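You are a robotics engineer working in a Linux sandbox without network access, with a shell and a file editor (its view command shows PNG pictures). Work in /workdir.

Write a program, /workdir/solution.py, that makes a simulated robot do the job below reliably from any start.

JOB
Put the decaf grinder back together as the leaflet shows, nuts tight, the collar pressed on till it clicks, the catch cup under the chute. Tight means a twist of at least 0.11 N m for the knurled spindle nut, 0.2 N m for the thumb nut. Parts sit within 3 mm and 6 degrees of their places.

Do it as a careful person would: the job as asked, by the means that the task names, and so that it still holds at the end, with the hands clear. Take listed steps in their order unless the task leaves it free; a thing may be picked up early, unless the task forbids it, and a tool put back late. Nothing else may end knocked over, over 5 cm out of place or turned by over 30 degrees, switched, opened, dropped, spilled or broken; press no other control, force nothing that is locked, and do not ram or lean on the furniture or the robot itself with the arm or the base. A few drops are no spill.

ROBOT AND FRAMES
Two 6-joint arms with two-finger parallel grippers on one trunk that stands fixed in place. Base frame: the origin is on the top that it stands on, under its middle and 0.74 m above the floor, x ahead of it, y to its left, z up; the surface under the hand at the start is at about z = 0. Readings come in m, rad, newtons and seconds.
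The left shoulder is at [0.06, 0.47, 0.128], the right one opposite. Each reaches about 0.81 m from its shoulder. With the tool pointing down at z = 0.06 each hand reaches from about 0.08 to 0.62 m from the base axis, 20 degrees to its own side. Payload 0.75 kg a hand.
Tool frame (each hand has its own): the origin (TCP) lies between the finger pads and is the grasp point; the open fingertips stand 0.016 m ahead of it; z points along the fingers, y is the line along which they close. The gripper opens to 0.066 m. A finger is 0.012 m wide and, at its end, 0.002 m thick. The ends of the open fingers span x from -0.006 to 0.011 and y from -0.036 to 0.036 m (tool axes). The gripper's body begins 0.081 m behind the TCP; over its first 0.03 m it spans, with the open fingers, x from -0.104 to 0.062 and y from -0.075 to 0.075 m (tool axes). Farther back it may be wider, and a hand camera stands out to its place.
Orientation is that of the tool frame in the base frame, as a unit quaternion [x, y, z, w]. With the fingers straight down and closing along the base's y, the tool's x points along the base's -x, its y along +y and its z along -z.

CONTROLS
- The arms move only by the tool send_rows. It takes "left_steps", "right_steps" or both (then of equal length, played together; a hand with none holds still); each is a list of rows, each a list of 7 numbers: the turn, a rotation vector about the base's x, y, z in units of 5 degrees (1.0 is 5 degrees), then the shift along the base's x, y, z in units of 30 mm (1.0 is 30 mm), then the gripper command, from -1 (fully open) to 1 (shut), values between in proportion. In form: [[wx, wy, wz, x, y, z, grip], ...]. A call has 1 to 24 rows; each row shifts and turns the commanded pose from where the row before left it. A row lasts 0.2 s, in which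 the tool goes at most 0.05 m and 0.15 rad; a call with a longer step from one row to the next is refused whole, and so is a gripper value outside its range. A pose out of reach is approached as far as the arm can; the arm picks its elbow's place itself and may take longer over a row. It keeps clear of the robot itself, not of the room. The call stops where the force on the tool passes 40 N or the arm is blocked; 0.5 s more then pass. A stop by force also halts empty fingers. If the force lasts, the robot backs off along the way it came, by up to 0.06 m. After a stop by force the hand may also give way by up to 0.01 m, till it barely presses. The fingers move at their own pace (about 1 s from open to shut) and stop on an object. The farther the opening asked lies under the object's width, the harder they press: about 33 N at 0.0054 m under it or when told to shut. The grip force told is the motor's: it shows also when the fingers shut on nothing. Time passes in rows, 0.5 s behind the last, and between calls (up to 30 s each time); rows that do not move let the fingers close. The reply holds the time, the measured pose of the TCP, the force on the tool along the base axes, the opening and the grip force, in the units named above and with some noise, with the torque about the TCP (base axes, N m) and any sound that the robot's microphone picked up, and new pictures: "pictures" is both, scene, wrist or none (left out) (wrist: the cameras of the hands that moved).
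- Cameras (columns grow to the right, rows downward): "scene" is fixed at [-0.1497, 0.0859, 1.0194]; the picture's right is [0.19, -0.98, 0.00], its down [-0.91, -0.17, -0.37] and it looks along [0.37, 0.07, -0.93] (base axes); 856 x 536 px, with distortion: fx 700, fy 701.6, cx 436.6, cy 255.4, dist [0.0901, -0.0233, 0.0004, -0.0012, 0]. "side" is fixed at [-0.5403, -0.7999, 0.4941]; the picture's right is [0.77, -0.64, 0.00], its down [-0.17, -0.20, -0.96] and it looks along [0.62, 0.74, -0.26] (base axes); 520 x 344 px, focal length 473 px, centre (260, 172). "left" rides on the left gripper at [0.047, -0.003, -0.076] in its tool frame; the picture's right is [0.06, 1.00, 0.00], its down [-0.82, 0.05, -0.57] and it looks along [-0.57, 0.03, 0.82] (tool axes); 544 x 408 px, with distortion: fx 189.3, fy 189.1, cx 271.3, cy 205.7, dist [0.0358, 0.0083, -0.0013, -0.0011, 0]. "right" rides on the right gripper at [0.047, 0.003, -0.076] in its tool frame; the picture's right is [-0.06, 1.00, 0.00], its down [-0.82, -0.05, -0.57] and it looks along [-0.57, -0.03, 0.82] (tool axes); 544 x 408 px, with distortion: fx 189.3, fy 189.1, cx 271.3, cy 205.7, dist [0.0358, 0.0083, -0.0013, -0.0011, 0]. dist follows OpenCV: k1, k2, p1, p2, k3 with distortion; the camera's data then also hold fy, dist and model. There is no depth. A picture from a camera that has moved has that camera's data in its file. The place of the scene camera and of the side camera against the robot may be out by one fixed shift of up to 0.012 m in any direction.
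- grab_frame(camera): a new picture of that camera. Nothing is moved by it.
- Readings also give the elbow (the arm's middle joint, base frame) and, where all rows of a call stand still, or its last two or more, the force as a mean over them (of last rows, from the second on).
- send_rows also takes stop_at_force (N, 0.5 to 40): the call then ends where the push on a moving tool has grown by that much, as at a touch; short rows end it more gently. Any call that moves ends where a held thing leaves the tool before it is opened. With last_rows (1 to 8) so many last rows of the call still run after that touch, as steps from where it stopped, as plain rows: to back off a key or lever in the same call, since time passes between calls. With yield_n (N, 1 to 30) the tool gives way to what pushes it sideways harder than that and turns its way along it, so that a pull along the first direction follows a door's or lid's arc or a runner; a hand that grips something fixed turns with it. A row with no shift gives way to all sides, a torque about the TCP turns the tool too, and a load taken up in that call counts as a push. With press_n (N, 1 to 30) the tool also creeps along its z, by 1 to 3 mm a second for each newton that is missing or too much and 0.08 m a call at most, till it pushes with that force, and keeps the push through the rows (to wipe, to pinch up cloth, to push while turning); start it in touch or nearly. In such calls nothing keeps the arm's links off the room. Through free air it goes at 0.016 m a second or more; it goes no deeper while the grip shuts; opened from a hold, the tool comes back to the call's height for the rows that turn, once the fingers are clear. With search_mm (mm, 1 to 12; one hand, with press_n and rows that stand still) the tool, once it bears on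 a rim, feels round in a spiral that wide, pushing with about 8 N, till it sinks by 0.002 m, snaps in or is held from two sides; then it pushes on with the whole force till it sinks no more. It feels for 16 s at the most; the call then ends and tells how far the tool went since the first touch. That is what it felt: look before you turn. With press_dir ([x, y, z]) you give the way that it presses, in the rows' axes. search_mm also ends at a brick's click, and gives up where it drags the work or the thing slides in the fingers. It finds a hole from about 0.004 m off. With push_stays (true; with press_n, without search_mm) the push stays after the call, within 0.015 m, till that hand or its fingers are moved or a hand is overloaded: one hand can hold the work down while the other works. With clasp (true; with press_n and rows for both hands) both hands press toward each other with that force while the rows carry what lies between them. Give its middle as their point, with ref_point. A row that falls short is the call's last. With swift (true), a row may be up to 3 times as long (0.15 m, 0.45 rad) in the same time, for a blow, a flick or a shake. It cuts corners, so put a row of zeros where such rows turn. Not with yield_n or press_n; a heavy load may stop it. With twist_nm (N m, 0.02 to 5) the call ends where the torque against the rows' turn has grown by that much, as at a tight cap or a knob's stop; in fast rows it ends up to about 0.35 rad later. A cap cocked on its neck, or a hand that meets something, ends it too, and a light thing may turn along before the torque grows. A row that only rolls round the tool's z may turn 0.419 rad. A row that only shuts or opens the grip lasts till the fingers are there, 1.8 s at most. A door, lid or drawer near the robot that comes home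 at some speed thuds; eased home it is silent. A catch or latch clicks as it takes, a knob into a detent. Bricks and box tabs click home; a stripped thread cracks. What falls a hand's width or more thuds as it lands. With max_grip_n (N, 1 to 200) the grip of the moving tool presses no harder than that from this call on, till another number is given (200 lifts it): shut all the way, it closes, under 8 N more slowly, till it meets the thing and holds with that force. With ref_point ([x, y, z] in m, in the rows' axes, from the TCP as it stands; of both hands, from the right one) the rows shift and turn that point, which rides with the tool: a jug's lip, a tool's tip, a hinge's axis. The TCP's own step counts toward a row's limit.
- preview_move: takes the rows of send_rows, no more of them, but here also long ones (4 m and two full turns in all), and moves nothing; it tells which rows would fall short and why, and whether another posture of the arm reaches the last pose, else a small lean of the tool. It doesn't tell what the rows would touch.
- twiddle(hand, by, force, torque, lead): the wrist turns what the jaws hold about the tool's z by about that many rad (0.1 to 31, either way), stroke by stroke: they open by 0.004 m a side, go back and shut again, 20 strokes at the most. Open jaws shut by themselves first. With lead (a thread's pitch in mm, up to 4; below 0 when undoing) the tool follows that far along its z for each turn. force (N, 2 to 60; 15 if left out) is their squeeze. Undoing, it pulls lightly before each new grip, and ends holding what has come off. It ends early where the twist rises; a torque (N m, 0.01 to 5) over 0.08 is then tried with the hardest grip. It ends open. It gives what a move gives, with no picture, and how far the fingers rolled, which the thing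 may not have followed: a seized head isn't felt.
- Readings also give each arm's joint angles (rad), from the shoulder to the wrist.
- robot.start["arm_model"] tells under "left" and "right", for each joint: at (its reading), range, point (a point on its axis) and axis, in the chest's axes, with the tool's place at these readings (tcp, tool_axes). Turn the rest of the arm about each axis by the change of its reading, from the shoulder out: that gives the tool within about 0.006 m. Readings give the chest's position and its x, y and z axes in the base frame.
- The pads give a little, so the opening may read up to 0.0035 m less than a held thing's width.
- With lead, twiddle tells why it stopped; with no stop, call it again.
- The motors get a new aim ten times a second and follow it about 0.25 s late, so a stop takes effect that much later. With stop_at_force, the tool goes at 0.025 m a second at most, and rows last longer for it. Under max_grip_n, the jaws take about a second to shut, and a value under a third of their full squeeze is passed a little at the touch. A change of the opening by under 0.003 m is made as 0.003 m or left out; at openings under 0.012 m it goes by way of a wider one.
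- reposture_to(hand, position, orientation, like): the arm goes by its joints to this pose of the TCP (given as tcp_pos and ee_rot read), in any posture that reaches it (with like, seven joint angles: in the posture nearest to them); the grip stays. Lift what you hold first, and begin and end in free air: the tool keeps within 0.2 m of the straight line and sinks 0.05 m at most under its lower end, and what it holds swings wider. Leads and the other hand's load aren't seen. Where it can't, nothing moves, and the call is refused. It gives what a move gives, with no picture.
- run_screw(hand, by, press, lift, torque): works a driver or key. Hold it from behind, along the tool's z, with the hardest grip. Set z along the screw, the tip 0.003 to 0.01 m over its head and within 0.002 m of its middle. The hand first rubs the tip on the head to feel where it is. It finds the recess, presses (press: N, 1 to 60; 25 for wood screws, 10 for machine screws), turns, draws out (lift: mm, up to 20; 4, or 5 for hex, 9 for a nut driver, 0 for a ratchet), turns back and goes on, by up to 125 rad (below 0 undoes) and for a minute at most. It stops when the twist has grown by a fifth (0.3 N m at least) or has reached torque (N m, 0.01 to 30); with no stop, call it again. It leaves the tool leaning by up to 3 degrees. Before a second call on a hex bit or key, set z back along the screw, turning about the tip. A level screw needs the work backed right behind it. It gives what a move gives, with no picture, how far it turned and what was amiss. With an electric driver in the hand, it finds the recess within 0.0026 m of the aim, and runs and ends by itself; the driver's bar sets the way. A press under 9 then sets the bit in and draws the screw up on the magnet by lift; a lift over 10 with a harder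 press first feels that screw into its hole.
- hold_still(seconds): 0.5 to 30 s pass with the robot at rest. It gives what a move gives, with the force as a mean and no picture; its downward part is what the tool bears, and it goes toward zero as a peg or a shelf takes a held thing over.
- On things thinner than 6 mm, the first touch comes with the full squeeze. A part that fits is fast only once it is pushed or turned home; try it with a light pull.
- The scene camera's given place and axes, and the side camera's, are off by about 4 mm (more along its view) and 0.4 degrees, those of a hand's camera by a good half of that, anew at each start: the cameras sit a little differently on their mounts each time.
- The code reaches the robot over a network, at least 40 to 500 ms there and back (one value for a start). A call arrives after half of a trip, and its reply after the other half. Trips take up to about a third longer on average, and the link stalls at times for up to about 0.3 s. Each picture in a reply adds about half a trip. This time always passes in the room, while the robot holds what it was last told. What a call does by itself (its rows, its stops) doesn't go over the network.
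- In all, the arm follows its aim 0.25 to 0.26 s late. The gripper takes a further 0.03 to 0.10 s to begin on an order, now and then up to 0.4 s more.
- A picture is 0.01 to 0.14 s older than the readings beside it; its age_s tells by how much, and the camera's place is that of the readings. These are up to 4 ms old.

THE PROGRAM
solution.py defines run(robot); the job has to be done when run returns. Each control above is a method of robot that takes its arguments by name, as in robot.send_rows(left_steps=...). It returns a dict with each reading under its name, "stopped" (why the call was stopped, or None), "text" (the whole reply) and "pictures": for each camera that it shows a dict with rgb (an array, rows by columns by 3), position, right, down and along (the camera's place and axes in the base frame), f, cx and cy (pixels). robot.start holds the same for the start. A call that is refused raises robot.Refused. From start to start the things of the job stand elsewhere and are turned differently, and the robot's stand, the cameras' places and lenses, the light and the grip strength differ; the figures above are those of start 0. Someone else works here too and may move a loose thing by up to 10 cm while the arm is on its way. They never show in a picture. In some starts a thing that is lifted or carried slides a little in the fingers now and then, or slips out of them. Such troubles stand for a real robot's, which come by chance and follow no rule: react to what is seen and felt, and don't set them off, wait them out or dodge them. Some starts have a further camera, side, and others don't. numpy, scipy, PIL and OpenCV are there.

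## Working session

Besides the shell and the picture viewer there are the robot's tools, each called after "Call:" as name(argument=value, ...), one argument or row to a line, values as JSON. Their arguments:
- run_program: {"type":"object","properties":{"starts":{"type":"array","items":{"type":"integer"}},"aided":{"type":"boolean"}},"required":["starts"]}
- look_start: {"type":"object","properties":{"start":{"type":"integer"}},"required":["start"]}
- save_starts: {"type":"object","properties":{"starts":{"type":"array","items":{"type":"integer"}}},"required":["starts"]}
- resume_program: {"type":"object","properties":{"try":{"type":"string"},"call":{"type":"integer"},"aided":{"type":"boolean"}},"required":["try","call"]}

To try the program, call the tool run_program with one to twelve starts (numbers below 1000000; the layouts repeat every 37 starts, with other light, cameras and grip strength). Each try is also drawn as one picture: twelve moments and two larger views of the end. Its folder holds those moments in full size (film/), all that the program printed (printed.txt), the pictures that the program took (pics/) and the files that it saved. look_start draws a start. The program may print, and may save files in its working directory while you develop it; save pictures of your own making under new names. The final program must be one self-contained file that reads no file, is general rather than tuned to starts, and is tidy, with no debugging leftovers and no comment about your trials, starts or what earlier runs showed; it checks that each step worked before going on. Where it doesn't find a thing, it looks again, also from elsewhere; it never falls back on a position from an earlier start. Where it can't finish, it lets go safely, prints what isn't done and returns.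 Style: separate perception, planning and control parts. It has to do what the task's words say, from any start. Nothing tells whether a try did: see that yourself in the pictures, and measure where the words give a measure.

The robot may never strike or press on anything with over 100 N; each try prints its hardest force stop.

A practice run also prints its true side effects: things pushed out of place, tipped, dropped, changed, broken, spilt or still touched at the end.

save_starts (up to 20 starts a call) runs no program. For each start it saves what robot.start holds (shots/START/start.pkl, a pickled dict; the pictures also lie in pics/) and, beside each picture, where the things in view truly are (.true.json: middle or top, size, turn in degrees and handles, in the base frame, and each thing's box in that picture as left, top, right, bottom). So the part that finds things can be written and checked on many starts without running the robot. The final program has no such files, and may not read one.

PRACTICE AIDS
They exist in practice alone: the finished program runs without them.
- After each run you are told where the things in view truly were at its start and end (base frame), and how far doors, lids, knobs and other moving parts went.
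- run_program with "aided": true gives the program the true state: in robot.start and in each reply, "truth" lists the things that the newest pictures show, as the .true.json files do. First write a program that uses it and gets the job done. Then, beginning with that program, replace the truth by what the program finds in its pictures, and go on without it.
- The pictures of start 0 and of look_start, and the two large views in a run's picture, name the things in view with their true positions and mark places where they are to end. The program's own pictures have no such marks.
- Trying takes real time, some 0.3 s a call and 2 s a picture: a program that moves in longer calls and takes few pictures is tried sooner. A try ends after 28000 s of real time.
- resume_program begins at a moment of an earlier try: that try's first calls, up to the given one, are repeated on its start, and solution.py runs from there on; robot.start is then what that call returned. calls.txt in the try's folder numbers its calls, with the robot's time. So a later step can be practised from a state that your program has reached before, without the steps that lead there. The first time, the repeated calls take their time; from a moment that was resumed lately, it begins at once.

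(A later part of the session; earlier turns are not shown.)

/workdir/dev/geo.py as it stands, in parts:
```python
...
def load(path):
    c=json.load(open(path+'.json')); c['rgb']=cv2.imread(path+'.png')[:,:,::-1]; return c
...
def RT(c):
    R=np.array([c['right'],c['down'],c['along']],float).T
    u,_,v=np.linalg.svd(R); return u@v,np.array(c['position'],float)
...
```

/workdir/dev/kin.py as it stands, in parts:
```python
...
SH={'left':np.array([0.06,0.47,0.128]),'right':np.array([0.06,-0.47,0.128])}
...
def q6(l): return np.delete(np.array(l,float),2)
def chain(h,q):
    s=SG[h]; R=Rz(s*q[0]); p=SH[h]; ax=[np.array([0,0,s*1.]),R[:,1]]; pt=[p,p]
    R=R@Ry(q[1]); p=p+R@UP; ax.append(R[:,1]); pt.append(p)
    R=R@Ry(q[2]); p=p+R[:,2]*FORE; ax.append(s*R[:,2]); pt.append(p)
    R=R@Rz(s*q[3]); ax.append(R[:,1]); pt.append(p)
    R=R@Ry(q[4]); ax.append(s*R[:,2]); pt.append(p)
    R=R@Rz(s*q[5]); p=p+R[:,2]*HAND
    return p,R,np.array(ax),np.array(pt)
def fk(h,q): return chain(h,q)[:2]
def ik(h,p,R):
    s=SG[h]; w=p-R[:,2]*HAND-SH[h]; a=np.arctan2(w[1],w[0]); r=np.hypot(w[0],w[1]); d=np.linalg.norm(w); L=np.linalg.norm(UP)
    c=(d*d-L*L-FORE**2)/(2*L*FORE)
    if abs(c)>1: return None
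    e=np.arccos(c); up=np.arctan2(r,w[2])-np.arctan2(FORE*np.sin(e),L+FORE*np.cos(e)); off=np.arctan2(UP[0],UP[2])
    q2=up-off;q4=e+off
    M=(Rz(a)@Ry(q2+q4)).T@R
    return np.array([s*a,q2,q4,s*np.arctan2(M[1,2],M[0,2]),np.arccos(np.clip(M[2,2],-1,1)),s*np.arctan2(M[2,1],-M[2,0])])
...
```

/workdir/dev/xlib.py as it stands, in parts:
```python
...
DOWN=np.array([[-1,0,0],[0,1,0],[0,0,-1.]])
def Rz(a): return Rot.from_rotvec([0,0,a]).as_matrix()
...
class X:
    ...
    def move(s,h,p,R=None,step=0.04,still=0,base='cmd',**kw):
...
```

```bash
cd /workdir/dev; cat > t4.py <<'E'
from ba import *; from kin import *
np.set_printoptions(precision=2,suppress=True,linewidth=220)
V,TH,p=pickle.load(open('V2.pkl','rb'))
# gravity torque per joint (rough masses)
def tau(h,q):
    P,R,ax,pt=chain(h,q)
    ms=[(0.8,pt[1]+(pt[2]-pt[1])*.7,1),(0.33,pt[2]+(pt[3]-pt[2])*.35,2),(0.41,pt[2]+(pt[3]-pt[2])*.85,3),(0.12,pt[3]+R[:,2]*.045,4),(0.6,pt[3]+R[:,2]*.11,5)]
    return np.array([sum(ax[j]@np.cross(c-pt[j],[0,0,-9.81*m]) for m,c,l in ms if l>=j) for j in range(6)])
def rows(r,mode):
    h=r['hand'];q=q6(r['read'][h+'_joint angles']);P,Rt,ax,pt=chain(h,q);R0,t0=RT(r['pic'])
    y=np.r_[Rot.from_matrix(r['R']@R0.T).as_rotvec(),r['t']-t0]
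    J=np.array([np.r_[ax[j],np.cross(ax[j],t0-pt[j])] for j in range(6)]).T
    M=np.zeros((6,6));M[:3,:3]=Rt;M[3:,3:]=Rt
    tq=tau(h,q); qc=ik(h,*r['cmd']); e=(qc-q) if qc is not None else np.zeros(6)
    F=np.array(r['read'][h+'_wrist_force']);T=np.array(r['read'][h+'_wrist_torque'])
    tf=np.array([ax[j]@(T+np.cross(P-pt[j],F)) for j in range(6)])
    r['tf']=tf;r['e']=e;r['tq']=tq
    cols=[(J,[.05]*6,'off'),(M,[.004]*3+[.003]*3,'mount')]
    if 'g' in mode: cols.append((J*tq,[.02,.02,.02,.1,.1,.1],'grav'))
    if 'b' in mode: cols.append((J*np.tanh(tf/[.3,.5,.3,.05,.05,.03]),[.02]*6,'back'))
    if 's' in mode: cols.append((J*np.tanh(tq/[.3,.3,.3,.03,.03,.03]),[.02]*6,'gsign'))
    if 'q' in mode: cols.append((J*q,[.02]*6,'scale'))
    if 'B' in mode: cols.append((np.block([[np.eye(3),np.zeros((3,3))],[-np.cross(np.eye(3),t0-SH[h]).T*-1,np.eye(3)]]),[.01]*3+[.005]*3,'base'))
    if 'h' in mode: cols+= [(J*np.sin(q),[.02]*6,'sin'),(J*np.cos(q),[.02]*6,'cos')]
    return y,np.hstack([c[0] for c in cols]),np.concatenate([c[1] for c in cols]),[c[2] for c in cols]
if __name__=='__main__':
  for s in (0,9,12,32):
    for h in ('left',):
        D=[r for r in V if r['start']==s and r['hand']==h and r['q']['inl']>0.6 and r['q']['sd'][3:].max()<0.002 and np.linalg.norm(r['t']-r['pic']['position'])<0.02]
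        for mode in ('','g','gb','gs','gq','gB','gh','gbsqBh'):
            A=[rows(r,mode) for r in D]; w=np.ones(len(D))
            for it in range(6):
                Ws=[np.linalg.inv(np.linalg.inv(r['q']['H'])*0.1+np.diag([.001**2]*3+[.0003**2]*3))*k for r,k in zip(D,w)]
                H=sum(a[1].T@W@a[1] for a,W in zip(A,Ws))+np.diag(1/A[0][2]**2); x=np.linalg.solve(H,sum(a[1].T@W@a[0] for a,W in zip(A,Ws)))
                E=np.array([a[0]-a[1]@x for a in A]); chi=np.array([e@W@e/k for e,W,k in zip(E,Ws,w)]); w=1/(1+chi/30)
            print(s,h,len(D),mode,'rms',np.degrees(E[:,:3].std(0)),E[:,3:].std(0)*1000,'chi',np.median(chi).round(1))
            if mode in('gb','gbsqBh') and s in(0,9):
                for k,nm in enumerate(A[0][3]): print('      ',nm,x[6*k:6*k+6]*1000)
E
python3 t4.py
```

```text
0 left 59  rms [0.3  0.52 0.24] [2.06 1.7  1.01] chi 24.7
0 left 59 g rms [0.31 0.51 0.23] [2.07 1.73 0.96] chi 22.3
0 left 59 gb rms [0.32 0.51 0.23] [2.06 1.73 0.97] chi 20.3
       off [ 21.16  -0.99   7.72 -35.99 -21.1  -21.65]
       mount [-2.81 -1.54  0.42 -0.68  1.94 -2.45]
       grav [ 0.    0.37 -2.35 11.88 -2.99 -0.  ]
       back [-0.28  0.14 -0.21  0.72  0.29 -0.33]
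0 left 59 gs rms [0.31 0.51 0.23] [2.06 1.73 0.96] chi 22.1
0 left 59 gq rms [0.32 0.51 0.22] [2.04 1.7  0.99] chi 20.0
0 left 59 gB rms [0.28 0.51 0.22] [1.7  1.36 0.98] chi 8.8
0 left 59 gh rms [0.32 0.51 0.22] [2.02 1.7  0.97] chi 19.8
0 left 59 gbsqBh rms [0.29 0.51 0.2 ] [1.68 1.44 0.9 ] chi 7.6
       off [  6.64 -12.42  -0.77 -33.35 -27.76 -34.09]
       mount [-2.53 -1.87 -0.06 -0.91  2.39 -1.53]
       grav [ 0.    2.65 -4.26 -6.38 -9.9  -0.  ]
       back [-0.25  0.21 -0.12 -0.1  -0.06  0.06]
       gsign [  0.   -12.19  -0.12  -0.2    1.15  -0.  ]
       scale [  0.81 -11.72   7.64  -3.15  -3.82   0.14]
       base [ 6.31  4.01 -0.27 -3.57 -3.55  0.07]
       sin [ 1.65  2.57  1.5  -3.24 16.17  0.44]
       cos [ 0.04  4.71  5.64 -2.24 -4.63 -0.66]
9 left 26  rms [1.32 0.46 1.18] [1.11 2.19 2.02] chi 11.0
9 left 26 g rms [1.35 0.46 1.18] [1.02 2.06 1.97] chi 11.7
9 left 26 gb rms [1.35 0.46 1.17] [0.99 2.06 1.96] chi 10.3
       off [ 30.93   0.82  12.57 -59.3  -20.03  75.31]
       mount [-0.57  3.24 -0.15 -0.85 -1.25  1.55]
       grav [ 0.    0.22 -5.02  0.71 -0.97 -0.  ]
       back [ 0.35 -0.09 -0.32 -0.45  0.64  0.23]
9 left 26 gs rms [1.35 0.46 1.18] [1.02 2.05 1.96] chi 12.1
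9 left 26 gq rms [1.34 0.46 1.19] [0.94 1.93 1.94] chi 12.7
9 left 26 gB rms [1.3  0.46 1.17] [0.97 2.38 2.06] chi 4.2
9 left 26 gh rms [1.38 0.47 1.19] [0.94 1.92 2.01] chi 12.7
9 left 26 gbsqBh rms [1.31 0.47 1.17] [1.02 2.39 1.94] chi 3.8
       off [ 18.53 -13.51  -2.39 -56.84 -13.96  61.39]
       mount [-0.31  2.24 -0.35 -0.79 -1.07 -0.72]
       grav [  0.    -1.36   2.97   6.58 -12.08  -0.  ]
       back [ 0.34 -0.26  0.08  0.12  0.23  0.34]
       gsign [ 0.   -2.16 -0.38 -0.27  0.33 -0.  ]
       scale [ 3.35  6.32 -6.54  2.37 -4.01 -0.63]
       base [ 3.86  1.91 -0.74 -4.78 -3.28 -2.19]
       sin [-7.25  5.58 -3.72  2.14  1.17  0.93]
       cos [ 0.58 21.23 -7.81 -1.73 -3.06 -0.16]
12 left 30  rms [0.24 0.29 0.13] [0.9  1.41 1.56] chi 10.2
12 left 30 g rms [0.25 0.29 0.13] [0.88 1.42 1.49] chi 9.4
12 left 30 gb rms [0.25 0.29 0.13] [0.87 1.42 1.5 ] chi 8.5
12 left 30 gs rms [0.25 0.29 0.13] [0.87 1.42 1.48] chi 8.7
12 left 30 gq rms [0.25 0.29 0.14] [0.87 1.33 1.45] chi 8.6
12 left 30 gB rms [0.24 0.28 0.13] [0.89 1.15 1.4 ] chi 3.0
12 left 30 gh rms [0.25 0.29 0.13] [0.87 1.32 1.43] chi 8.6
12 left 30 gbsqBh rms [0.24 0.28 0.13] [0.89 1.12 1.38] chi 2.6
32 left 30  rms [0.17 0.24 0.19] [0.69 0.48 0.78] chi 4.8
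32 left 30 g rms [0.16 0.23 0.18] [0.75 0.45 0.8 ] chi 4.7
32 left 30 gb rms [0.16 0.23 0.18] [0.76 0.44 0.8 ] chi 4.5
32 left 30 gs rms [0.16 0.23 0.18] [0.75 0.45 0.8 ] chi 4.7
32 left 30 gq rms [0.16 0.21 0.18] [0.7  0.41 0.71] chi 4.0
32 left 30 gB rms [0.1  0.24 0.16] [0.51 0.28 0.65] chi 2.4
32 left 30 gh rms [0.16 0.2  0.17] [0.68 0.38 0.64] chi 3.7
32 left 30 gbsqBh rms [0.11 0.22 0.16] [0.51 0.27 0.54] chi 1.9
```

```bash
cd /workdir/dev; cat > t5.py <<'E'
from t4 import *
def rows2(r,mode):
    h=r['hand'];q=q6(r['read'][h+'_joint angles']);P,Rt,ax,pt=chain(h,q);R0,t0=RT(r['pic'])
    y=np.r_[Rot.from_matrix(r['R']@R0.T).as_rotvec(),r['t']-t0]
    J=np.array([np.r_[ax[j],np.cross(ax[j],t0-pt[j])] for j in range(6)]).T
    Z=np.zeros((3,3)); tq=tau(h,q)
    rot=lambda A,o:np.vstack([A,np.cross(A.T,t0-o).T])
    F=np.array(r['read'][h+'_wrist_force']);T=np.array(r['read'][h+'_wrist_torque'])
    tf=np.array([ax[j]@(T+np.cross(P-pt[j],F)) for j in range(6)])
    C={'o':(J,[.05]*6),'m':(np.vstack([Z,Rt]),[.003]*3),'M':(np.vstack([Rt,Z]),[.004]*3),'g':((J*tq)[:,1:5],[.02,.02,.1,.1]),
     't':(np.vstack([Z,np.eye(3)]),[.01]*3),'r':(rot(np.eye(3),SH[h])[:,:2],[.01]*2),
     'l':(np.vstack([np.zeros((3,2)),np.array([pt[2]-pt[1],pt[3]-pt[2]]).T]),[.01]*2),
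     'b':(J*np.tanh(tf/[.3,.5,.3,.05,.05,.03]),[.02]*6),'s':((J*np.tanh(tq/[.1,.1,.1,.01,.01,.01]))[:,1:5],[.02]*4),'q':(J*(q-[.7,0,1.2,0,1.7,.5]),[.02]*6)}
    return y,np.hstack([C[k][0] for k in mode]),np.concatenate([C[k][1] for k in mode]),[(k,len(C[k][1])) for k in mode]
for mode in ('omM','omMt','omMr','omMl','omMtg','omMtr','omMtl','omMtrg','omMtb','omMts','omMtq','omMtrglbsq'):
  out=[]
  for s in (0,9,12,32):
    for h in ('left','right'):
        D=[r for r in V if r['start']==s and r['hand']==h and r['q']['inl']>0.6 and r['q']['sd'][3:].max()<0.002 and np.linalg.norm(r['t']-r['pic']['position'])<0.02]
        A=[rows2(r,mode) for r in D]; w=np.ones(len(D))
        for it in range(6):
            Ws=[np.linalg.inv(np.linalg.inv(r['q']['H'])*0.1+np.diag([.0005**2]*3+[.0001**2]*3))*k for r,k in zip(D,w)]
            H=sum(a[1].T@W@a[1] for a,W in zip(A,Ws))+np.diag(1/A[0][2]**2); x=np.linalg.solve(H,sum(a[1].T@W@a[0] for a,W in zip(A,Ws)))
            E=np.array([a[0]-a[1]@x for a in A]); chi=np.array([e@W@e/k for e,W,k in zip(E,Ws,w)]); w=1/(1+chi/30)
        out.append(np.median(chi))
        if mode in('omMt','omMtrg'):
            i=0;txt=''
            for k,n in A[0][3]: txt+=f' {k}{np.round(x[i:i+n]*1000,1)}'; i+=n
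            print('   ',s,h,len(D),txt)
  print(mode,np.array(out))
E
python3 t5.py
```

```text
omM [60.85 23.51 47.9  24.72 28.9  53.48 16.77 50.09]
    0 left 59  o[ 10.2   2.8  -0.7 -36.6 -23.5 -33.2] m[-1.1  2.2 -2.4] M[-3.1 -0.8 -0.2] t[-4.2 -2.5  0.8]
    0 right 16  o[  8.6   5.4  -0.  -25.7  -6.9  37.1] m[ 0.1  0.  -0.5] M[1.5 0.9 0.1] t[-0.7  1.2 -0.6]
    9 left 26  o[ 17.4   3.   -6.4 -59.2 -18.6  61.4] m[-0.7 -1.2  0.6] M[-0.5  2.  -0.6] t[-4.7 -3.5 -1.1]
    9 right 9  o[-14.2  -5.6   6.3  45.   13.8  -9.1] m[-1.6  2.1  1.1] M[-3.3 -1.6 -0.2] t[ 4.8 -1.9  0.4]
    12 left 30  o[  8.8   1.6  -0.3 -30.  -15.9 -18.4] m[ 4.6  0.8 -3.4] M[ 0.4 -0.3  0.2] t[-3.2 -0.8  0.3]
    12 right 11  o[ -3.7  -2.9   8.5  14.9  24.  -60.6] m[-0.7  3.6 -1.8] M[ 2.   0.1 -0.6] t[ 7.3 -1.4 -1.4]
    32 left 30  o[  6.6  -3.6   2.2 -25.6  -4.6   3.4] m[-1.8 -0.4 -0.6] M[-1.1 -1.9 -0.3] t[ 0.1 -1.9 -0.9]
    32 right 13  o[ -0.   -4.7   9.    0.9 -33.8   1.4] m[-0.5 -1.3 -1.7] M[-1.  -2.4  0.2] t[-4.6  0.5 -0. ]
omMt [20.91 18.04 16.94 13.1   8.73  6.79 12.94 10.78]
omMr [59.02 11.02 38.57 21.18 24.02 53.57 12.63 57.75]
omMl [63.72 23.42 45.78 17.05 23.   53.66 12.41 53.8 ]
omMtg [23.16 17.36 14.63 10.51  8.28  6.99 12.29 10.72]
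omMtr [19.35  7.1  15.22  4.84  7.23  6.54  6.86 11.25]
omMtl [20.28 15.7  15.25 11.4   8.42  6.76 11.27 10.6 ]
    0 left 59  o[  9.8  -6.2   4.7 -36.1 -22.5 -33.6] m[-1.   2.3 -2. ] M[-2.8 -1.3 -0.2] t[-3.9 -2.9  0.8] r[5.4 4. ] g[ 0.2 -1.3  2.7 -0.1]
    0 right 16  o[  8.8   9.    5.2 -24.2  -7.6  37.3] m[ 0.  -0.7 -2.2] M[-1.8  1.9  0.2] t[-0.6  1.3 -2.8] r[ 0.7 -8.4] g[-0.1 -1.1 -6.2 -0.1]
    9 left 26  o[ 17.1  -2.7  -7.8 -59.4 -18.4  61.1] m[-0.7 -1.1  0.2] M[-0.4  1.9 -0.6] t[-4.5 -3.9 -1.7] r[2.6 2.1] g[ 0.2  0.7 -1.8 -2.7]
    9 right 9  o[-13.6  -2.5  17.5  42.9  12.9  -8.7] m[-1.6  2.7 -0.6] M[-0.   0.4 -0.3] t[ 4.5 -2.2 -1.2] r[4.2 5. ] g[ -0.1  -3.7 -13.4  -3.5]
    12 left 30  o[  8.8   5.4   2.4 -29.4 -15.6 -18.4] m[ 4.6  0.8 -4. ] M[ 0.5 -0.2  0.2] t[-3.2 -0.6 -0.5] r[-1.2 -3.5] g[-0.1 -1.  -2.  -2.6]
    12 right 11  o[ -3.4   2.7  12.2  15.8  23.6 -60.1] m[-0.6  3.5 -1.3] M[ 1.4  0.5 -0.6] t[ 7.7 -1.4 -0.9] r[ 4.2 -3.7] g[-0.1 -1.   4.7  3.2]
    32 left 30  o[  8.4 -11.5   1.5 -28.8  -4.5   5. ] m[-1.8 -0.5 -0.9] M[-1.7 -1.8 -0.3] t[ 0.1 -2.1 -1. ] r[2.2 9.3] g[-0.   0.2 -1.6 -6.8]
    32 right 13  o[  0.2  -4.5  12.    0.6 -33.4   1.6] m[-0.4 -1.4 -1. ] M[-0.9 -2.5  0.2] t[-4.7  0.5  0.8] r[-0.9  1.4] g[-0.1 -1.2  0.8  6.4]
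omMtrg [19.49  6.65 15.54  4.46  7.21  6.05  6.9  10.95]
omMtb [20.41 20.85 14.75 13.27  8.4   5.8  11.34 10.43]
omMts [19.63 15.19 16.99 13.63  7.97  6.37 12.1  10.96]
omMtq [19.73 15.86 14.69  7.64  8.08  6.7  12.14 10.82]
omMtrglbsq [15.43  6.8  12.57  3.1   6.53  4.11  5.02 10.91]
```

```bash
cd /workdir/dev; cat > t6.py <<'E'
from t4 import *
for s in (0,9,12,32):
  for h in ('left',):
    D=[r for r in pickle.load(open(f'/workdir/runs/005_start{s}/rec.pkl','rb'))['rec'] if r['hand']==h]
    E=[];TF=[];TQ=[]
    for r in D:
        rd=r['read'];q=q6(rd[h+'_joint angles']);P,Rt,ax,pt=chain(h,q);qc=ik(h,*r['cmd'])
        F=np.array(rd[h+'_wrist_force']);T=np.array(rd[h+'_wrist_torque'])
        E.append(qc-q);TF.append([ax[j]@(T+np.cross(P-pt[j],F)) for j in range(6)]);TQ.append(tau(h,q))
    E=np.array(E)*1000;TF=np.array(TF);TQ=np.array(TQ)
    if s==0:
        for e,a,b in list(zip(E,TF,TQ))[:22]: print(e.round(0),a,b[1:5])
    for j in range(6):
        A=np.c_[TF[:,j],TQ[:,j],np.ones(len(E))]; x=np.linalg.lstsq(A,E[:,j],rcond=None)[0]
        print(s,j,x,'res',(E[:,j]-A@x).std().round(2),'fric',np.percentile(TF[:,j],[10,50,90]),np.percentile(E[:,j],[10,50,90]))
E
python3 t6.py
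```

```text
[ -0.   9. -20.   0.   4.  -1.] [ 0.54  1.08  3.66 -0.19  2.33 -0.04] [ 5.88  3.53 -0.13  0.04]
[  7. -22.   2. -10.   3.  -1.] [-0.4   0.15 -2.92  0.04 -2.37  0.05] [ 4.74  3.46 -0.06 -0.01]
[  0.  10. -18.  -5.  11.   1.] [-0.69  0.56  2.95 -0.02  1.63 -0.05] [ 5.9   3.35  0.09 -0.13]
[  2. -31.  -3. -12.  -7.   1.] [ 0.12  0.59 -0.68  0.   -0.63  0.06] [ 5.7   3.44  0.01 -0.05]
[  4. -13. -15. -13.   0.   7.] [-0.67  1.45  2.27 -0.02  1.15 -0.01] [5.75 3.51 0.11 0.04]
[  1.  -4. -10. -13.   3.  -5.] [-0.05  1.28  3.47 -0.05  1.76  0.06] [ 5.68  3.43  0.01 -0.03]
[ -6. -21.  -2.  14.  -0. -11.] [-0.8  -0.3  -3.56  0.12 -2.12 -0.03] [ 4.88  3.61 -0.2   0.14]
[ -7. -20. -14.   7.  12.  -7.] [-0.15  1.68  1.39 -0.02 -0.32 -0.04] [ 4.43  3.47  0.02 -0.01]
[ -1.   9. -31.  -7.  18.  -1.] [ 0.21  1.68  3.9  -0.06  2.55  0.02] [ 6.84  3.49 -0.03  0.07]
[ -1. -31.   4. -12.  -8.  -0.] [ 0.2  -0.47 -3.43  0.22 -1.89  0.02] [ 4.94  3.45 -0.02 -0.02]
[  5. -31.  -0. -14. -11.  -1.] [ 0.09  1.43  0.49  0.21 -0.76  0.04] [ 4.68  3.44  0.15 -0.04]
[  2. -24.   2. -14.  -7.  10.] [ 0.1   0.01 -2.91 -0.   -1.73 -0.03] [ 4.46  3.42 -0.02 -0.04]
[ -8.  11. -27.   7.   9.  -4.] [ 0.71  0.5   2.98  0.04  2.19 -0.03] [ 4.89  3.57 -0.13  0.1 ]
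[  6.   2.  -5. -18.  -3.  -5.] [-0.35 -1.33 -1.33 -0.1  -0.    0.05] [ 5.28  3.48 -0.02 -0.  ]
[ -2. -27.   4. -12. -15.   1.] [ 0.2  -0.38 -3.13  0.05 -1.82  0.01] [4.65 3.69 0.01 0.21]
[-16.   2. -25.  10.  11.  -3.] [ 0.12  0.89  2.    0.08  0.58 -0.04] [ 4.4   3.45  0.05 -0.02]
[-14.  10. -12.  14.  -1. -22.] [-0.36 -1.41 -1.39 -0.14 -0.08  0.02] [4.67 3.66 0.03 0.19]
[ -6.  13. -26.   5.  12. -14.] [-0.17  0.54  3.02 -0.13  1.57  0.07] [ 4.63  3.47 -0.   -0.01]
[ -4.  -5. -10.  -9. -15. -11.] [-0.14  0.77  2.29  0.07  1.26  0.04] [ 5.02  3.46  0.04 -0.01]
[  1.  -4. -14.  -5.  -8.  -2.] [ 0.28  1.37  3.95 -0.11  2.75 -0.01] [ 6.72  3.41 -0.04 -0.02]
[  1. -25. -13. -10.   2.  10.] [-0.13 -0.35 -3.26  0.33 -1.98 -0.02] [ 5.51  3.51 -0.18  0.02]
[ -9.   2. -19.   8.  10. -11.] [-0.65  1.03  3.35 -0.21  1.69 -0.04] [ 5.47  3.48  0.01 -0.01]
0 0 [-1.5   0.   -1.98] res 5.35 fric [-0.63 -0.08  0.35] [-8.68 -0.67  4.65]
0 1 [ 1.15 -1.5   2.69] res 15.78 fric [-0.79  0.55  1.59] [-25.28   2.    11.35]
0 2 [-3.05 -4.03  3.69] res 5.9 fric [-3.04  1.35  3.68] [-26.36 -11.9    1.76]
0 3 [ -2.41 -26.44  -4.69] res 8.21 fric [-0.13 -0.02  0.22] [-14.16  -5.     8.53]
0 4 [  2.3  -17.41   2.33] res 7.91 fric [-1.86  0.13  2.21] [-8.25  2.77 12.86]
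0 5 [-58.62   0.    -2.61] res 6.32 fric [-0.04  0.    0.05] [-10.83  -2.53   4.62]
9 0 [-2.45  0.   -2.44] res 7.47 fric [-0.41 -0.03  0.38] [-13.74  -0.61   5.38]
9 1 [ 3.62 -4.93 17.85] res 17.33 fric [-1.18 -0.02  1.94] [-27.16  -8.53  21.14]
9 2 [-1.44 -5.02  9.69] res 11.85 fric [-3.6  -1.54  4.3 ] [-22.1   -6.28   8.36]
9 3 [ -7.89 -14.94  -3.61] res 11.7 fric [-0.15  0.05  0.18] [-16.94  -9.11  13.51]
9 4 [ -1.04 -50.9    0.03] res 12.11 fric [-2.7  -0.04  2.82] [-18.75  -0.33  13.44]
9 5 [-90.72   0.    -5.05] res 7.66 fric [-0.04 -0.01  0.04] [-17.82  -3.15   6.23]
12 0 [-2.99  0.   -2.74] res 6.56 fric [-0.46 -0.02  0.46] [-12.35  -2.8    5.78]
12 1 [ -2.51   2.08 -10.12] res 15.8 fric [-1.15  0.43  1.  ] [-24.73   3.07  15.13]
12 2 [ -2.24  16.5  -49.89] res 7.32 fric [-3.3   2.35  3.65] [-7.51  4.97 17.61]
12 3 [-15.1  -41.76   1.06] res 8.21 fric [-0.25 -0.02  0.26] [-11.24   3.    12.84]
12 4 [  0.97 -19.39 -15.27] res 6.72 fric [-1.98  0.8   2.03] [-21.92 -15.5   -7.58]
12 5 [-70.23   0.    -4.99] res 6.15 fric [-0.04 -0.    0.05] [-13.33  -5.85   2.44]
32 0 [2.   0.   6.51] res 6.85 fric [-0.41  0.04  0.41] [-1.68  6.19 15.33]
32 1 [ 2.39 -5.94 34.25] res 18.77 fric [-0.84  0.49  1.57] [-26.89   4.17  29.8 ]
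32 2 [-1.54  2.14 -9.88] res 17.23 fric [-2.98  1.74  3.52] [-20.39  -2.34  12.38]
32 3 [ -7.42   5.42 -10.25] res 9.65 fric [-0.13 -0.    0.17] [-19.71 -13.68   5.57]
32 4 [  0.24 -52.39 -13.09] res 15.05 fric [-1.98  1.19  2.52] [-29.65 -11.65   4.42]
32 5 [-16.27   0.     7.85] res 8.11 fric [-0.05  0.    0.03] [-0.5   6.26 17.26]
```

```bash
cd /workdir; cat > dev/e4.py <<'E'
def run(robot):
    x=X(robot); h='left'; rec=[]
    def log(tag):
        rec.append(dict(tag=tag,read={k:v for k,v in x.last.items() if k not in('pictures','truth')},cmd=x.cmd[h]))
    log('start')
    p=np.array([0.36,0.17,0.2]); R=Rz(-0.7)@DOWN
    x.move(h,p,R); log('go')
    for i in range(3): x.move(h,p,R); log('zero')
    x.last=robot.hold_still(seconds=3); log('hold')
    rad=np.array([1,-1,0])/2**.5; tan=np.array([1,1,0])/2**.5
    for nm,d in(('rad',rad),('tan',tan),('z',np.array([0,0,1.]))):
        for k in list(range(1,9))+list(range(7,-9,-1))+list(range(-7,1)):
            x.move(h,p+d*k*0.0015,R); log(nm)
    rng=np.random.default_rng(0)
    for i in range(8):
        x.move(h,p+rng.uniform(-.03,.03,3),R); x.move(h,p,R); log('back')
        q0=ik(h,p,R); rows=[]; cur=(p,R)
        for k in range(13):
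            a=0 if k==12 else (-1)**k*(1-k/12)
            P,Q=fk(h,q0+a*np.array([.012,.025,-.02,.02,.02,.02]))
            rows.append(list(Rot.from_matrix(Q@cur[1].T).as_rotvec()/np.radians(5))+list((P-cur[0])/0.03)+[-1]); cur=(P,Q)
        x.last=robot.send_rows(left_steps=[list(map(float,r)) for r in rows],pictures='none'); log('dither')
    pickle.dump(rec,open('rec.pkl','wb'))
E
cat dev/xlib.py dev/kin.py dev/e4.py > solution.py
```

```text
(no output)
```

Call:
run_program(
  starts=[0],
)

```text
start 0: the program ran to its end; ended at 127 s after 125 calls; force stops 0; side effects: none; picture: runs/006_start0/film.png
truly, at the start (base frame, m): grinder motor middle [0.324, 0.17, 0.078], turned -90.0 degrees; brass bearing middle [0.136, 0.265, 0.004], turned 5.0 degrees; sweeper middle [0.182, 0.249, 0.005], turned 85.0 degrees; cone burr middle [0.268, 0.407, 0.01], turned 144.0 degrees; red bush middle [0.441, 0.303, 0.005], turned -165.0 degrees; burr housing middle [0.357, 0.524, 0.017], turned -1.0 degrees; ring burr middle [0.306, -0.034, 0.014], turned -81.0 degrees; bean hopper middle [0.339, -0.202, 0.038], turned -71.0 degrees; knobbed lid middle [0.155, 0.011, 0.014], turned 133.0 degrees; catch cup middle [0.16, 0.108, 0.029], turned 67.0 degrees; knurled spindle nut middle [0.148, 0.356, 0.006], turned -105.0 degrees; thumb nut middle [0.385, 0.299, 0.007], turned 158.0 degrees; thumb nut middle [0.16, -0.089, 0.007], turned 51.0 degrees; grind collar middle [0.437, -0.084, 0.015], turned -80.0 degrees; grinder leaflet middle [0.575, 0.284, 0.133], turned -90.0 degrees
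truly, at the end (base frame, m): grinder motor middle [0.324, 0.17, 0.078], turned -90.0 degrees; brass bearing middle [0.136, 0.265, 0.004], turned 5.0 degrees; sweeper middle [0.182, 0.249, 0.005], turned 85.0 degrees; cone burr middle [0.268, 0.407, 0.01], turned 144.0 degrees; red bush middle [0.441, 0.303, 0.005], turned -165.0 degrees; burr housing middle [0.357, 0.524, 0.017], turned -1.0 degrees; ring burr middle [0.306, -0.034, 0.014], turned -81.0 degrees; bean hopper middle [0.339, -0.202, 0.038], turned -71.0 degrees; knobbed lid middle [0.155, 0.011, 0.014], turned 133.0 degrees; catch cup middle [0.16, 0.108, 0.029], turned 67.0 degrees; knurled spindle nut middle [0.148, 0.356, 0.006], turned -105.0 degrees; thumb nut middle [0.385, 0.299, 0.007], turned 158.0 degrees; thumb nut middle [0.16, -0.089, 0.007], turned 51.0 degrees; grind collar middle [0.437, -0.084, 0.015], turned -80.0 degrees; grinder leaflet middle [0.575, 0.284, 0.133], turned -90.0 degrees
```

```bash
cd /workdir/dev; cat > t7.py <<'E'
from kin import *; import pickle,sys
np.set_printoptions(precision=1,suppress=True,linewidth=220)
rec=pickle.load(open(sys.argv[1],'rb'));h='left'
for r in rec:
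    rd=r['read'];q=q6(rd[h+'_joint angles']);qc=ik(h,*r['cmd']);P=np.array(rd[h+'_tcp_pos'])
    print(r['tag'],Rz(np.pi/4)@(r['cmd'][0]-[0.36,0.17,0.2])*1000,Rz(np.pi/4)@(P-[0.36,0.17,0.2])*1000,((qc-q)*1000).round(0),Rz(np.pi/4)@rd[h+'_wrist_force'],rd[h+'_wrist_torque'])
E
python3 t7.py ../runs/006_start0/rec.pkl
```

```text
start [-179.5   41.7  170.5] [-179.5   41.7  170.5] [-0. -1.  2. -2. -0.  1.] [ 0.8 -0.3 -0.2] [-0.01, -0.04, 0.0]
go [0. 0. 0.] [-6.6  1.9 -1. ] [  8.  17. -26.  -7.   0.  -1.] [-10.    0.4  -3.7] [0.21, 0.15, 0.03]
zero [0. 0. 0.] [-5.7  2.  -1.6] [  7.  14. -24.  -7.   2.  -1.] [-9.3  0.1 -2.6] [0.24, 0.14, 0.0]
zero [0. 0. 0.] [-5.4  1.9 -1.5] [  7.  14. -24.  -7.   2.  -1.] [-9.5 -0.4 -2.9] [0.19, 0.16, 0.01]
zero [0. 0. 0.] [-5.3  1.9 -1.4] [  7.  14. -24.  -7.   4.  -1.] [-7.9  0.6 -2.1] [0.25, 0.16, 0.03]
hold [0. 0. 0.] [-4.6  1.6 -0.9] [  7.  14. -21.  -7.   4.   1.] [-6.1  0.3 -1.2] [0.16, 0.09, 0.01]
rad [ 1.5 -0.   0. ] [-3.8  1.4 -1.4] [  7.  15. -27.  -7.   6.  -1.] [-10.7   0.4  -3.7] [0.11, 0.02, 0.04]
rad [3. 0. 0.] [-1.3  1.5 -2.6] [  7.  11. -25.  -7.   9.  -1.] [-9.9  0.1 -3. ] [0.12, 0.04, 0.0]
rad [ 4.5 -0.   0. ] [ 0.2  1.3 -2.2] [  7.  14. -26.  -7.  11.  -1.] [-10.5   0.1  -3.7] [-0.07, -0.12, 0.05]
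rad [ 6. -0.  0.] [ 1.6  1.3 -3. ] [  7.  14. -29.  -7.  13.  -1.] [-10.9   0.1  -4.6] [-0.06, -0.08, 0.01]
rad [7.5 0.  0. ] [ 4.   1.2 -2.7] [  7.  13. -25.  -7.  13.  -1.] [-10.3   0.3  -4.9] [-0.17, -0.21, 0.01]
rad [ 9. -0.  0.] [ 5.4  1.3 -2.1] [  7.  12. -26.  -7.  13.  -1.] [-10.8   0.6  -4.9] [-0.17, -0.22, 0.01]
rad [10.5 -0.   0. ] [ 7.5  1.1 -2.8] [  5.  10. -26.  -7.  13.  -1.] [-11.7   0.   -4.6] [-0.16, -0.22, 0.03]
rad [12.  0.  0.] [ 8.6  1.2 -2.8] [  5.  13. -27.  -7.  14.  -1.] [-11.   -0.1  -5.6] [-0.17, -0.23, 0.03]
rad [10.5 -0.   0. ] [ 8.6  1.1 -2.7] [  5.   7. -19.  -7.  11.  -1.] [-6.  -0.4 -2.7] [-0.11, -0.19, 0.05]
rad [ 9. -0.  0.] [ 8.6  1.2 -2.8] [  5.  -0. -11.  -7.   7.  -1.] [1.6 1.1 1.1] [-0.07, -0.07, 0.0]
rad [7.5 0.  0. ] [ 7.2  1.1 -4.3] [ 5. -5. -8. -7.  4. -1.] [ 6.4 -0.   3.9] [0.11, 0.06, 0.01]
rad [ 6. -0.  0.] [ 5.9  0.9 -6.6] [ 5. -9. -8. -7.  4. -1.] [ 7.4 -0.4  3.2] [0.18, 0.14, 0.01]
rad [ 4.5 -0.   0. ] [ 4.5  0.8 -9.2] [  5. -14.  -9.  -7.   4.   1.] [9.6 0.1 3.7] [0.2, 0.19, 0.02]
rad [3. 0. 0.] [  3.4   1.  -11.2] [  5. -20.  -9.  -7.   5.   1.] [11.5  0.3  3.1] [0.22, 0.15, 0.01]
rad [ 1.5 -0.   0. ] [  2.    0.8 -13. ] [  5. -23. -11.  -7.   4.   1.] [13.2  0.7  3.7] [0.25, 0.16, 0.01]
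rad [0. 0. 0.] [  0.3   0.8 -12.7] [  5. -23. -10.  -7.   6.   1.] [13.   0.3  3.1] [0.2, 0.18, 0.04]
rad [-1.5  0.   0. ] [ -1.2   0.9 -12.5] [  5. -22. -10.  -7.   4.   1.] [13.1  0.1  3.9] [0.22, 0.17, 0.02]
rad [-3. -0.  0.] [ -2.8   0.9 -12.9] [  5. -22. -12.  -7.   7.   1.] [12.5 -0.2  2.2] [0.21, 0.18, 0.03]
rad [-4.5  0.   0. ] [ -4.4   1.  -12.8] [  5. -22. -11.  -7.   7.   1.] [12.8 -0.2  2.3] [0.21, 0.21, 0.05]
rad [-6.  0.  0.] [ -5.7   0.9 -12.1] [  5. -21. -11.  -7.   4.   1.] [12.4 -0.8  3.6] [0.26, 0.18, 0.03]
rad [-7.5 -0.   0. ] [ -7.2   1.  -12.2] [  5. -22. -10.  -7.   3.   1.] [11.8  0.5  3.8] [0.24, 0.19, -0.01]
rad [-9.  0.  0.] [ -9.    0.9 -12.4] [  5. -22. -11.  -7.   5.   1.] [11.3 -0.4  3.1] [0.23, 0.19, 0.05]
rad [-10.5   0.    0. ] [-10.6   0.7 -12.2] [  5. -20. -13.  -7.   5.   1.] [12.5  0.4  2.9] [0.22, 0.2, 0.03]
rad [-12.  -0.   0.] [-12.2   1.1 -12.1] [  5. -20. -13.  -7.   4.   1.] [13.1  0.8  3.2] [0.23, 0.19, 0.01]
rad [-10.5   0.    0. ] [-12.3   1.  -12.1] [  5. -15. -20.  -7.   6.   1.] [5.1 0.7 0.4] [0.16, 0.12, 0.0]
rad [-9.  0.  0.] [-12.2   0.9 -11.8] [  5. -10. -27.  -7.   8.   1.] [-2.5  0.4 -3.9] [0.03, 0.01, 0.0]
rad [-7.5 -0.   0. ] [-10.7   0.6  -9.7] [  5.  -5. -27.  -7.  10.   1.] [-4.5 -0.1 -5.5] [-0.12, -0.15, 0.0]
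rad [-6.  0.  0.] [-9.2  0.4 -7.3] [  5.   1. -26.  -7.  12.   1.] [-6.2 -0.5 -5.2] [-0.16, -0.21, 0.02]
rad [-4.5  0.   0. ] [-7.9  0.8 -5.6] [  5.   6. -28.  -7.  14.   1.] [-9.  -0.4 -5.2] [-0.15, -0.18, 0.03]
rad [-3. -0.  0.] [-6.9  0.5 -3.8] [  5.  11. -28.  -7.  16.   1.] [-10.3   0.7  -5. ] [-0.19, -0.21, 0.02]
rad [-1.5  0.   0. ] [-5.4  0.4 -2.6] [  5.  13. -27.  -7.  14.   1.] [-11.2  -0.3  -5.1] [-0.18, -0.21, 0.03]
rad [0. 0. 0.] [-3.7  0.4 -2.4] [  5.  14. -26.  -7.  13.   1.] [-11.2  -0.4  -5.6] [-0.16, -0.2, 0.01]
tan [-0.   1.5  0. ] [-3.5  0.6 -2.4] [  2.  14. -26.  -7.  13.  -0.] [-8.3  0.  -3. ] [-0.12, -0.15, 0.05]
tan [0. 3. 0.] [-3.4  2.3 -2.2] [  1.  12. -24.  -7.  13.  -1.] [-7.8 -0.6 -2.8] [-0.08, -0.15, 0.06]
tan [0.  4.5 0. ] [-3.3  3.7 -2.6] [  2.  12. -24.  -9.  13.   2.] [-8.4 -0.6 -3.6] [-0.1, -0.19, -0.01]
tan [-0.  6.  0.] [-3.1  5.4 -2.6] [  1.  10. -24.  -9.  13.  -1.] [-9.4 -0.2 -4.3] [-0.18, -0.19, 0.03]
tan [0.  7.5 0. ] [-3.1  6.8 -2.4] [  2.  10. -23.  -9.  13.  -0.] [-7.3 -0.9 -2.8] [-0.03, -0.07, 0.04]
tan [0. 9. 0.] [-3.1  8.6 -2.5] [  3.  10. -23.  -9.  13.  -1.] [-8.  -1.5 -2.2] [-0.05, -0.07, 0.07]
tan [ 0.  10.5  0. ] [-3.   9.3 -2.6] [  2.  10. -23.  -9.  13.  -2.] [-4.5 -0.7 -2.1] [-0.01, -0.03, 0.02]
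tan [ 0. 12.  0.] [-3.  11.3 -2.4] [  3.  10. -22.  -9.  11.  -1.] [-8.3 -1.1 -3.4] [-0.07, -0.09, 0.02]
tan [ 0.  10.5  0. ] [-2.9 11.4 -2.4] [  7.  10. -22.  -9.  11.   3.] [-7.5  0.  -1.9] [-0.07, -0.12, -0.02]
tan [0. 9. 0.] [-2.8 10.9 -2.4] [  8.  10. -22.  -9.  11.   6.] [-4.4  0.4 -1.7] [-0.03, -0.06, -0.05]
tan [0.  7.5 0. ] [-2.8  8.8 -2.4] [  7.  10. -22.  -9.  11.   7.] [-6.4 -0.3 -2.3] [-0.07, -0.02, -0.03]
tan [-0.  6.  0.] [-2.6  7.4 -2.4] [  7.  10. -21.  -9.  11.   6.] [-4.5  0.5 -1.9] [-0.16, -0.16, -0.04]
tan [0.  4.5 0. ] [-2.7  5.8 -2.3] [  7.  10. -21.  -9.  11.   7.] [-1.9  0.6 -0.5] [0.05, -0.04, -0.04]
tan [0. 3. 0.] [-2.5  4.1 -2.4] [  7.   8. -21.  -9.  11.   6.] [-3.   0.   0.1] [0.02, 0.0, -0.05]
tan [-0.   1.5  0. ] [-2.7  3.1 -2.5] [  7.   8. -21.  -9.  11.   7.] [-4.1  0.7 -0.6] [-0.01, -0.04, -0.03]
tan [0. 0. 0.] [-2.5  1.1 -2.6] [  7.   8. -21.  -9.  11.   6.] [-0.8 -0.1  1.6] [0.04, 0.05, -0.04]
tan [ 0.  -1.5  0. ] [-2.5  0.  -2.7] [  7.   8. -21.  -9.  11.   7.] [-0.6  0.   1. ] [0.02, 0.06, 0.0]
tan [-0. -3.  0.] [-2.8 -1.8 -2.6] [  7.   8. -21.  -9.  11.   5.] [-3.7  0.1 -1.2] [-0.1, -0.16, -0.02]
tan [-0.  -4.5  0. ] [-2.6 -3.6 -2.9] [  5.   8. -21.  -9.  11.   5.] [-1.4  0.6  1.1] [0.04, 0.0, -0.06]
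tan [ 0. -6.  0.] [-2.4 -5.1 -2.8] [  6.   8. -21.  -9.  11.   6.] [-1.   0.4  0.9] [0.05, 0.03, -0.06]
tan [-0.  -7.5  0. ] [-2.9 -7.1 -2.7] [  4.   8. -22.  -9.  11.   4.] [-7.5  0.1 -2.5] [-0.13, -0.13, 0.01]
tan [-0. -9.  0.] [-2.5 -8.1 -2.7] [  6.   8. -22.  -9.  11.   6.] [-6.   0.9 -2.4] [-0.13, -0.17, -0.04]
tan [ -0.  -10.5   0. ] [-2.7 -9.8 -2.5] [  5.   8. -22.  -9.  11.   5.] [-4.6  1.5 -1.2] [-0.09, -0.08, -0.04]
tan [ -0. -12.   0.] [ -2.7 -11.3  -2.6] [  6.   8. -22.  -9.  11.   6.] [-4.   1.  -1.6] [-0.1, -0.13, 0.01]
tan [ -0.  -10.5   0. ] [ -2.7 -11.3  -2.6] [  2.   8. -20.  -9.  11.   2.] [-7.1  0.6 -3. ] [-0.17, -0.16, -0.04]
tan [-0. -9.  0.] [ -2.5 -10.7  -2.6] [  1.   8. -20.  -9.  11.  -1.] [-5.7 -0.9 -2.4] [-0.13, -0.16, 0.02]
tan [-0.  -7.5  0. ] [-2.5 -9.1 -2.8] [  0.   8. -20.  -9.  11.  -2.] [-1.8  0.6  0.3] [-0.05, -0.09, 0.02]
tan [ 0. -6.  0.] [-2.3 -7.6 -2.6] [  1.   8. -19.  -9.  11.  -1.] [-2.  -1.3 -0.1] [-0.08, -0.07, 0.05]
tan [-0.  -4.5  0. ] [-2.5 -6.6 -2.6] [ -2.   7. -19.  -9.  11.  -3.] [-0.6 -0.8  0. ] [-0.04, -0.06, 0.0]
tan [-0. -3.  0.] [-2.3 -4.3 -2.6] [  0.   7. -19.  -9.  11.  -2.] [-3.9 -0.6 -1.8] [-0.07, -0.07, 0.06]
tan [ 0.  -1.5  0. ] [-2.3 -2.8 -2.7] [ -0.   7. -19.  -9.  11.  -2.] [-2.6 -0.5 -0.2] [-0.06, -0.04, -0.02]
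tan [0. 0. 0.] [-2.3 -1.4 -3. ] [  0.   7. -19.  -9.  11.  -2.] [-0.7 -0.6 -0.1] [-0.04, -0.06, 0.03]
z [0.  0.  1.5] [-2.3 -1.4 -3. ] [  0.   7. -24.  -9.  16.  -2.] [-5.3 -0.4 -1.9] [-0.19, -0.18, 0.06]
z [0. 0. 3.] [-3.4 -1.3 -2.3] [  0.   7. -27.  -9.  14.  -2.] [-7.8 -0.3 -5.8] [-0.24, -0.22, 0.04]
z [0.  0.  4.5] [-2.8 -1.2 -1. ] [  1.   6. -27.  -9.  15.  -2.] [-10.   -1.   -4.4] [-0.19, -0.2, 0.02]
z [0. 0. 6.] [-3.2 -1.2  0.4] [  1.   6. -28.  -9.  13.  -2.] [-8.5 -0.8 -5.5] [-0.22, -0.22, 0.06]
z [0.  0.  7.5] [-3.1 -0.6  2.1] [  1.   6. -26.  -9.  13.  -1.] [-8.1 -1.2 -5.6] [-0.21, -0.21, 0.02]
z [0. 0. 9.] [-3.  -0.8  3.1] [  1.   6. -28.  -9.  15.  -1.] [-8.6  0.1 -5.6] [-0.19, -0.19, 0.03]
z [ 0.   0.  10.5] [-2.8 -0.8  4.6] [  1.   6. -28.  -9.  14.  -1.] [-8.6 -0.8 -5.2] [-0.22, -0.17, 0.04]
z [ 0.  0. 12.] [-2.9 -0.8  6.2] [  1.   7. -27.  -9.  14.  -1.] [-8.6 -0.7 -4.9] [-0.22, -0.2, 0.04]
z [ 0.   0.  10.5] [-2.8 -0.7  6.3] [  1.   6. -22.  -9.   9.  -1.] [-3.3  0.1 -2. ] [-0.1, -0.12, 0.03]
z [0. 0. 9.] [-2.8 -0.6  6.3] [  1.   6. -17.  -9.   4.  -1.] [-2.3  0.1  0.2] [0.18, 0.15, -0.02]
z [0.  0.  7.5] [-1.6 -0.6  6.1] [  1.   6. -12.  -9.   6.  -1.] [ 3.1 -0.   4. ] [0.2, 0.22, 0.02]
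z [0. 0. 6.] [-1.7 -0.6  4.9] [  1.   4. -11.  -9.   5.  -1.] [ 4.2 -1.3  3.9] [0.17, 0.17, 0.0]
z [0.  0.  4.5] [-1.8 -0.8  3.2] [  1.   4. -11.  -9.   5.  -1.] [ 4.4 -1.1  4.4] [0.21, 0.22, 0.0]
z [0. 0. 3.] [-2.  -0.4  1.4] [  3.   5. -13.  -9.   5.  -1.] [ 3.6 -1.1  3.9] [0.2, 0.2, 0.06]
z [0.  0.  1.5] [-1.6 -0.5  0.6] [  3.   5. -10.  -9.   4.  -1.] [ 3.4 -0.6  4.5] [0.19, 0.16, 0.0]
z [0. 0. 0.] [-1.8 -0.4 -0.9] [  3.   5. -10.  -9.   4.  -1.] [ 3.9 -0.2  4.6] [0.2, 0.18, 0.03]
z [ 0.   0.  -1.5] [-2.  -0.6 -3.1] [  3.   5. -12.  -9.   6.  -1.] [4.6 0.8 4.7] [0.21, 0.17, 0.04]
z [ 0.  0. -3.] [-1.8 -0.4 -4.3] [  3.   5. -12.  -9.   4.  -1.] [ 3.2 -1.5  3.8] [0.18, 0.23, 0.03]
z [ 0.   0.  -4.5] [-1.8 -0.5 -5.4] [  3.   5. -12.  -9.   3.  -1.] [3.7 0.4 4.4] [0.2, 0.19, -0.02]
z [ 0.  0. -6.] [-2.  -0.1 -7.2] [  3.   6. -12.  -9.   3.  -1.] [ 3.5 -0.1  4.9] [0.19, 0.2, 0.01]
z [ 0.   0.  -7.5] [-2.2 -0.2 -8.8] [  3.   6. -13.  -9.   3.  -1.] [ 3.9 -0.2  4.9] [0.19, 0.25, -0.01]
z [ 0.  0. -9.] [-1.3 -0.4 -9.3] [ 3.  6. -8. -9.  5. -1.] [ 2.3 -0.1  4.5] [0.23, 0.22, 0.02]
z [  0.    0.  -10.5] [ -1.6  -0.3 -10.9] [  3.   6. -10.  -9.   5.  -1.] [ 3.5 -1.   4.3] [0.2, 0.16, 0.01]
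z [  0.   0. -12.] [ -1.9  -0.6 -12.9] [  3.   7. -11.  -9.   5.  -1.] [3.6 0.1 4.5] [0.19, 0.2, 0.04]
z [  0.    0.  -10.5] [ -2.   -0.6 -13.1] [  3.   6. -17.  -9.  10.  -1.] [ 0.4 -0.3  1. ] [-0.05, -0.05, 0.01]
z [ 0.  0. -9.] [ -2.1  -0.6 -13.2] [  3.   6. -22.  -9.  15.  -1.] [-3.3 -0.1 -0.6] [-0.21, -0.19, 0.02]
z [ 0.   0.  -7.5] [ -3.1  -0.3 -13.1] [  3.   6. -27.  -9.  14.  -1.] [-7.1 -0.3 -4.5] [-0.2, -0.15, 0.02]
z [ 0.  0. -6.] [ -2.8  -0.3 -11.5] [  3.   6. -24.  -9.  14.  -1.] [-8.5  0.  -4.9] [-0.16, -0.17, 0.03]
z [ 0.   0.  -4.5] [ -3.3  -0.2 -10.5] [  3.   5. -26.  -9.  13.  -1.] [-8.   0.1 -4.7] [-0.16, -0.25, 0.0]
z [ 0.  0. -3.] [-2.8 -0.3 -9. ] [  3.   5. -25.  -9.  13.  -1.] [-7.6 -0.4 -4. ] [-0.22, -0.18, 0.05]
z [ 0.   0.  -1.5] [-3.  -0.2 -8. ] [  3.   3. -26.  -9.  15.  -1.] [-8.4 -0.5 -5.2] [-0.18, -0.18, 0.01]
z [0. 0. 0.] [-3.2 -0.2 -7.1] [  3.   3. -29.  -9.  16.  -1.] [-7.7 -0.6 -4.5] [-0.2, -0.19, 0.01]
back [0. 0. 0.] [ -0.6  -0.4 -17.4] [  1. -23. -24.  -9.  14.  -1.] [-0.5 -0.5 -5.9] [-0.17, -0.22, 0.06]
dither [0. 0. 0.] [ -1.1   0.  -11.1] [  1. -14. -15.  -5.   7.   3.] [ 1.2 -0.5 -2.6] [-0.13, -0.14, 0.03]
back [0. 0. 0.] [-5.9 -1.9 -1.6] [ -2.  10. -21.  -5.  -3.  -2.] [-10.2  -0.6  -2.9] [0.23, 0.18, 0.04]
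dither [0. 0. 0.] [-0.6 -0.6 -5.4] [  1.  -4. -12.  -7.   7.   3.] [-3.   0.  -1.8] [-0.14, -0.21, 0.02]
back [0. 0. 0.] [-2.2  0.9 -6.6] [  7.  -4. -17.  -9.   4.   8.] [-7.6  1.2 -4.6] [-0.05, -0.11, -0.07]
dither [0. 0. 0.] [-1.1 -0.9 -7.2] [  1.  -9. -12. -10.   4.   3.] [ 0.1  0.6 -2. ] [-0.04, 0.07, 0.02]
back [0. 0. 0.] [ -0.2  -0.1 -13.5] [  5. -18. -19. -10.  13.   6.] [-3.3 -0.1 -5. ] [-0.22, -0.14, -0.02]
dither [0. 0. 0.] [ 0.3 -1.  -9.9] [  0. -16.  -8.  -3.   4.  -1.] [ 3.8 -1.7  0.1] [-0.05, -0.09, 0.04]
back [0. 0. 0.] [  1.8  -2.5 -11.8] [ -4. -30.   4.  -5.  -7.  -6.] [12.4 -1.2  3.5] [0.16, 0.11, 0.02]
dither [0. 0. 0.] [  0.3  -1.6 -11.1] [  0. -20.  -8.  -7.   2.  -1.] [-4.8  1.  -5.6] [-0.16, -0.2, -0.02]
back [0. 0. 0.] [-2.5 -1.5 -2.7] [  0.  10. -22.  -7.  13.  -1.] [-11.2   0.7  -4.3] [-0.24, -0.1, -0.02]
dither [0. 0. 0.] [ 0.3 -1.3 -6.2] [ -2. -11.  -5.  -3.   4.  -4.] [3.5 0.8 1.3] [0.06, 0.19, -0.01]
back [0. 0. 0.] [ -0.8  -3.  -11.8] [ -6. -11. -24.  -5.  16.  -8.] [-4.9 -0.1 -4.9] [-0.12, -0.16, 0.01]
dither [0. 0. 0.] [ 0.4 -2.3 -6.9] [ -2. -11.  -5.  -7.   4.  -4.] [-3.9 -0.6 -3.6] [-0.17, -0.25, 0.0]
back [0. 0. 0.] [-3.  -3.7 -1.9] [ -6.   7. -14.  -7.   2.  -8.] [-10.3  -0.2  -4.1] [0.11, 0.14, 0.05]
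dither [0. 0. 0.] [ 1.3 -2.5 -5.3] [ -4. -11.  -1.  -7.   2.  -6.] [-0.5  0.2 -0.4] [-0.01, -0.09, -0.07]
```

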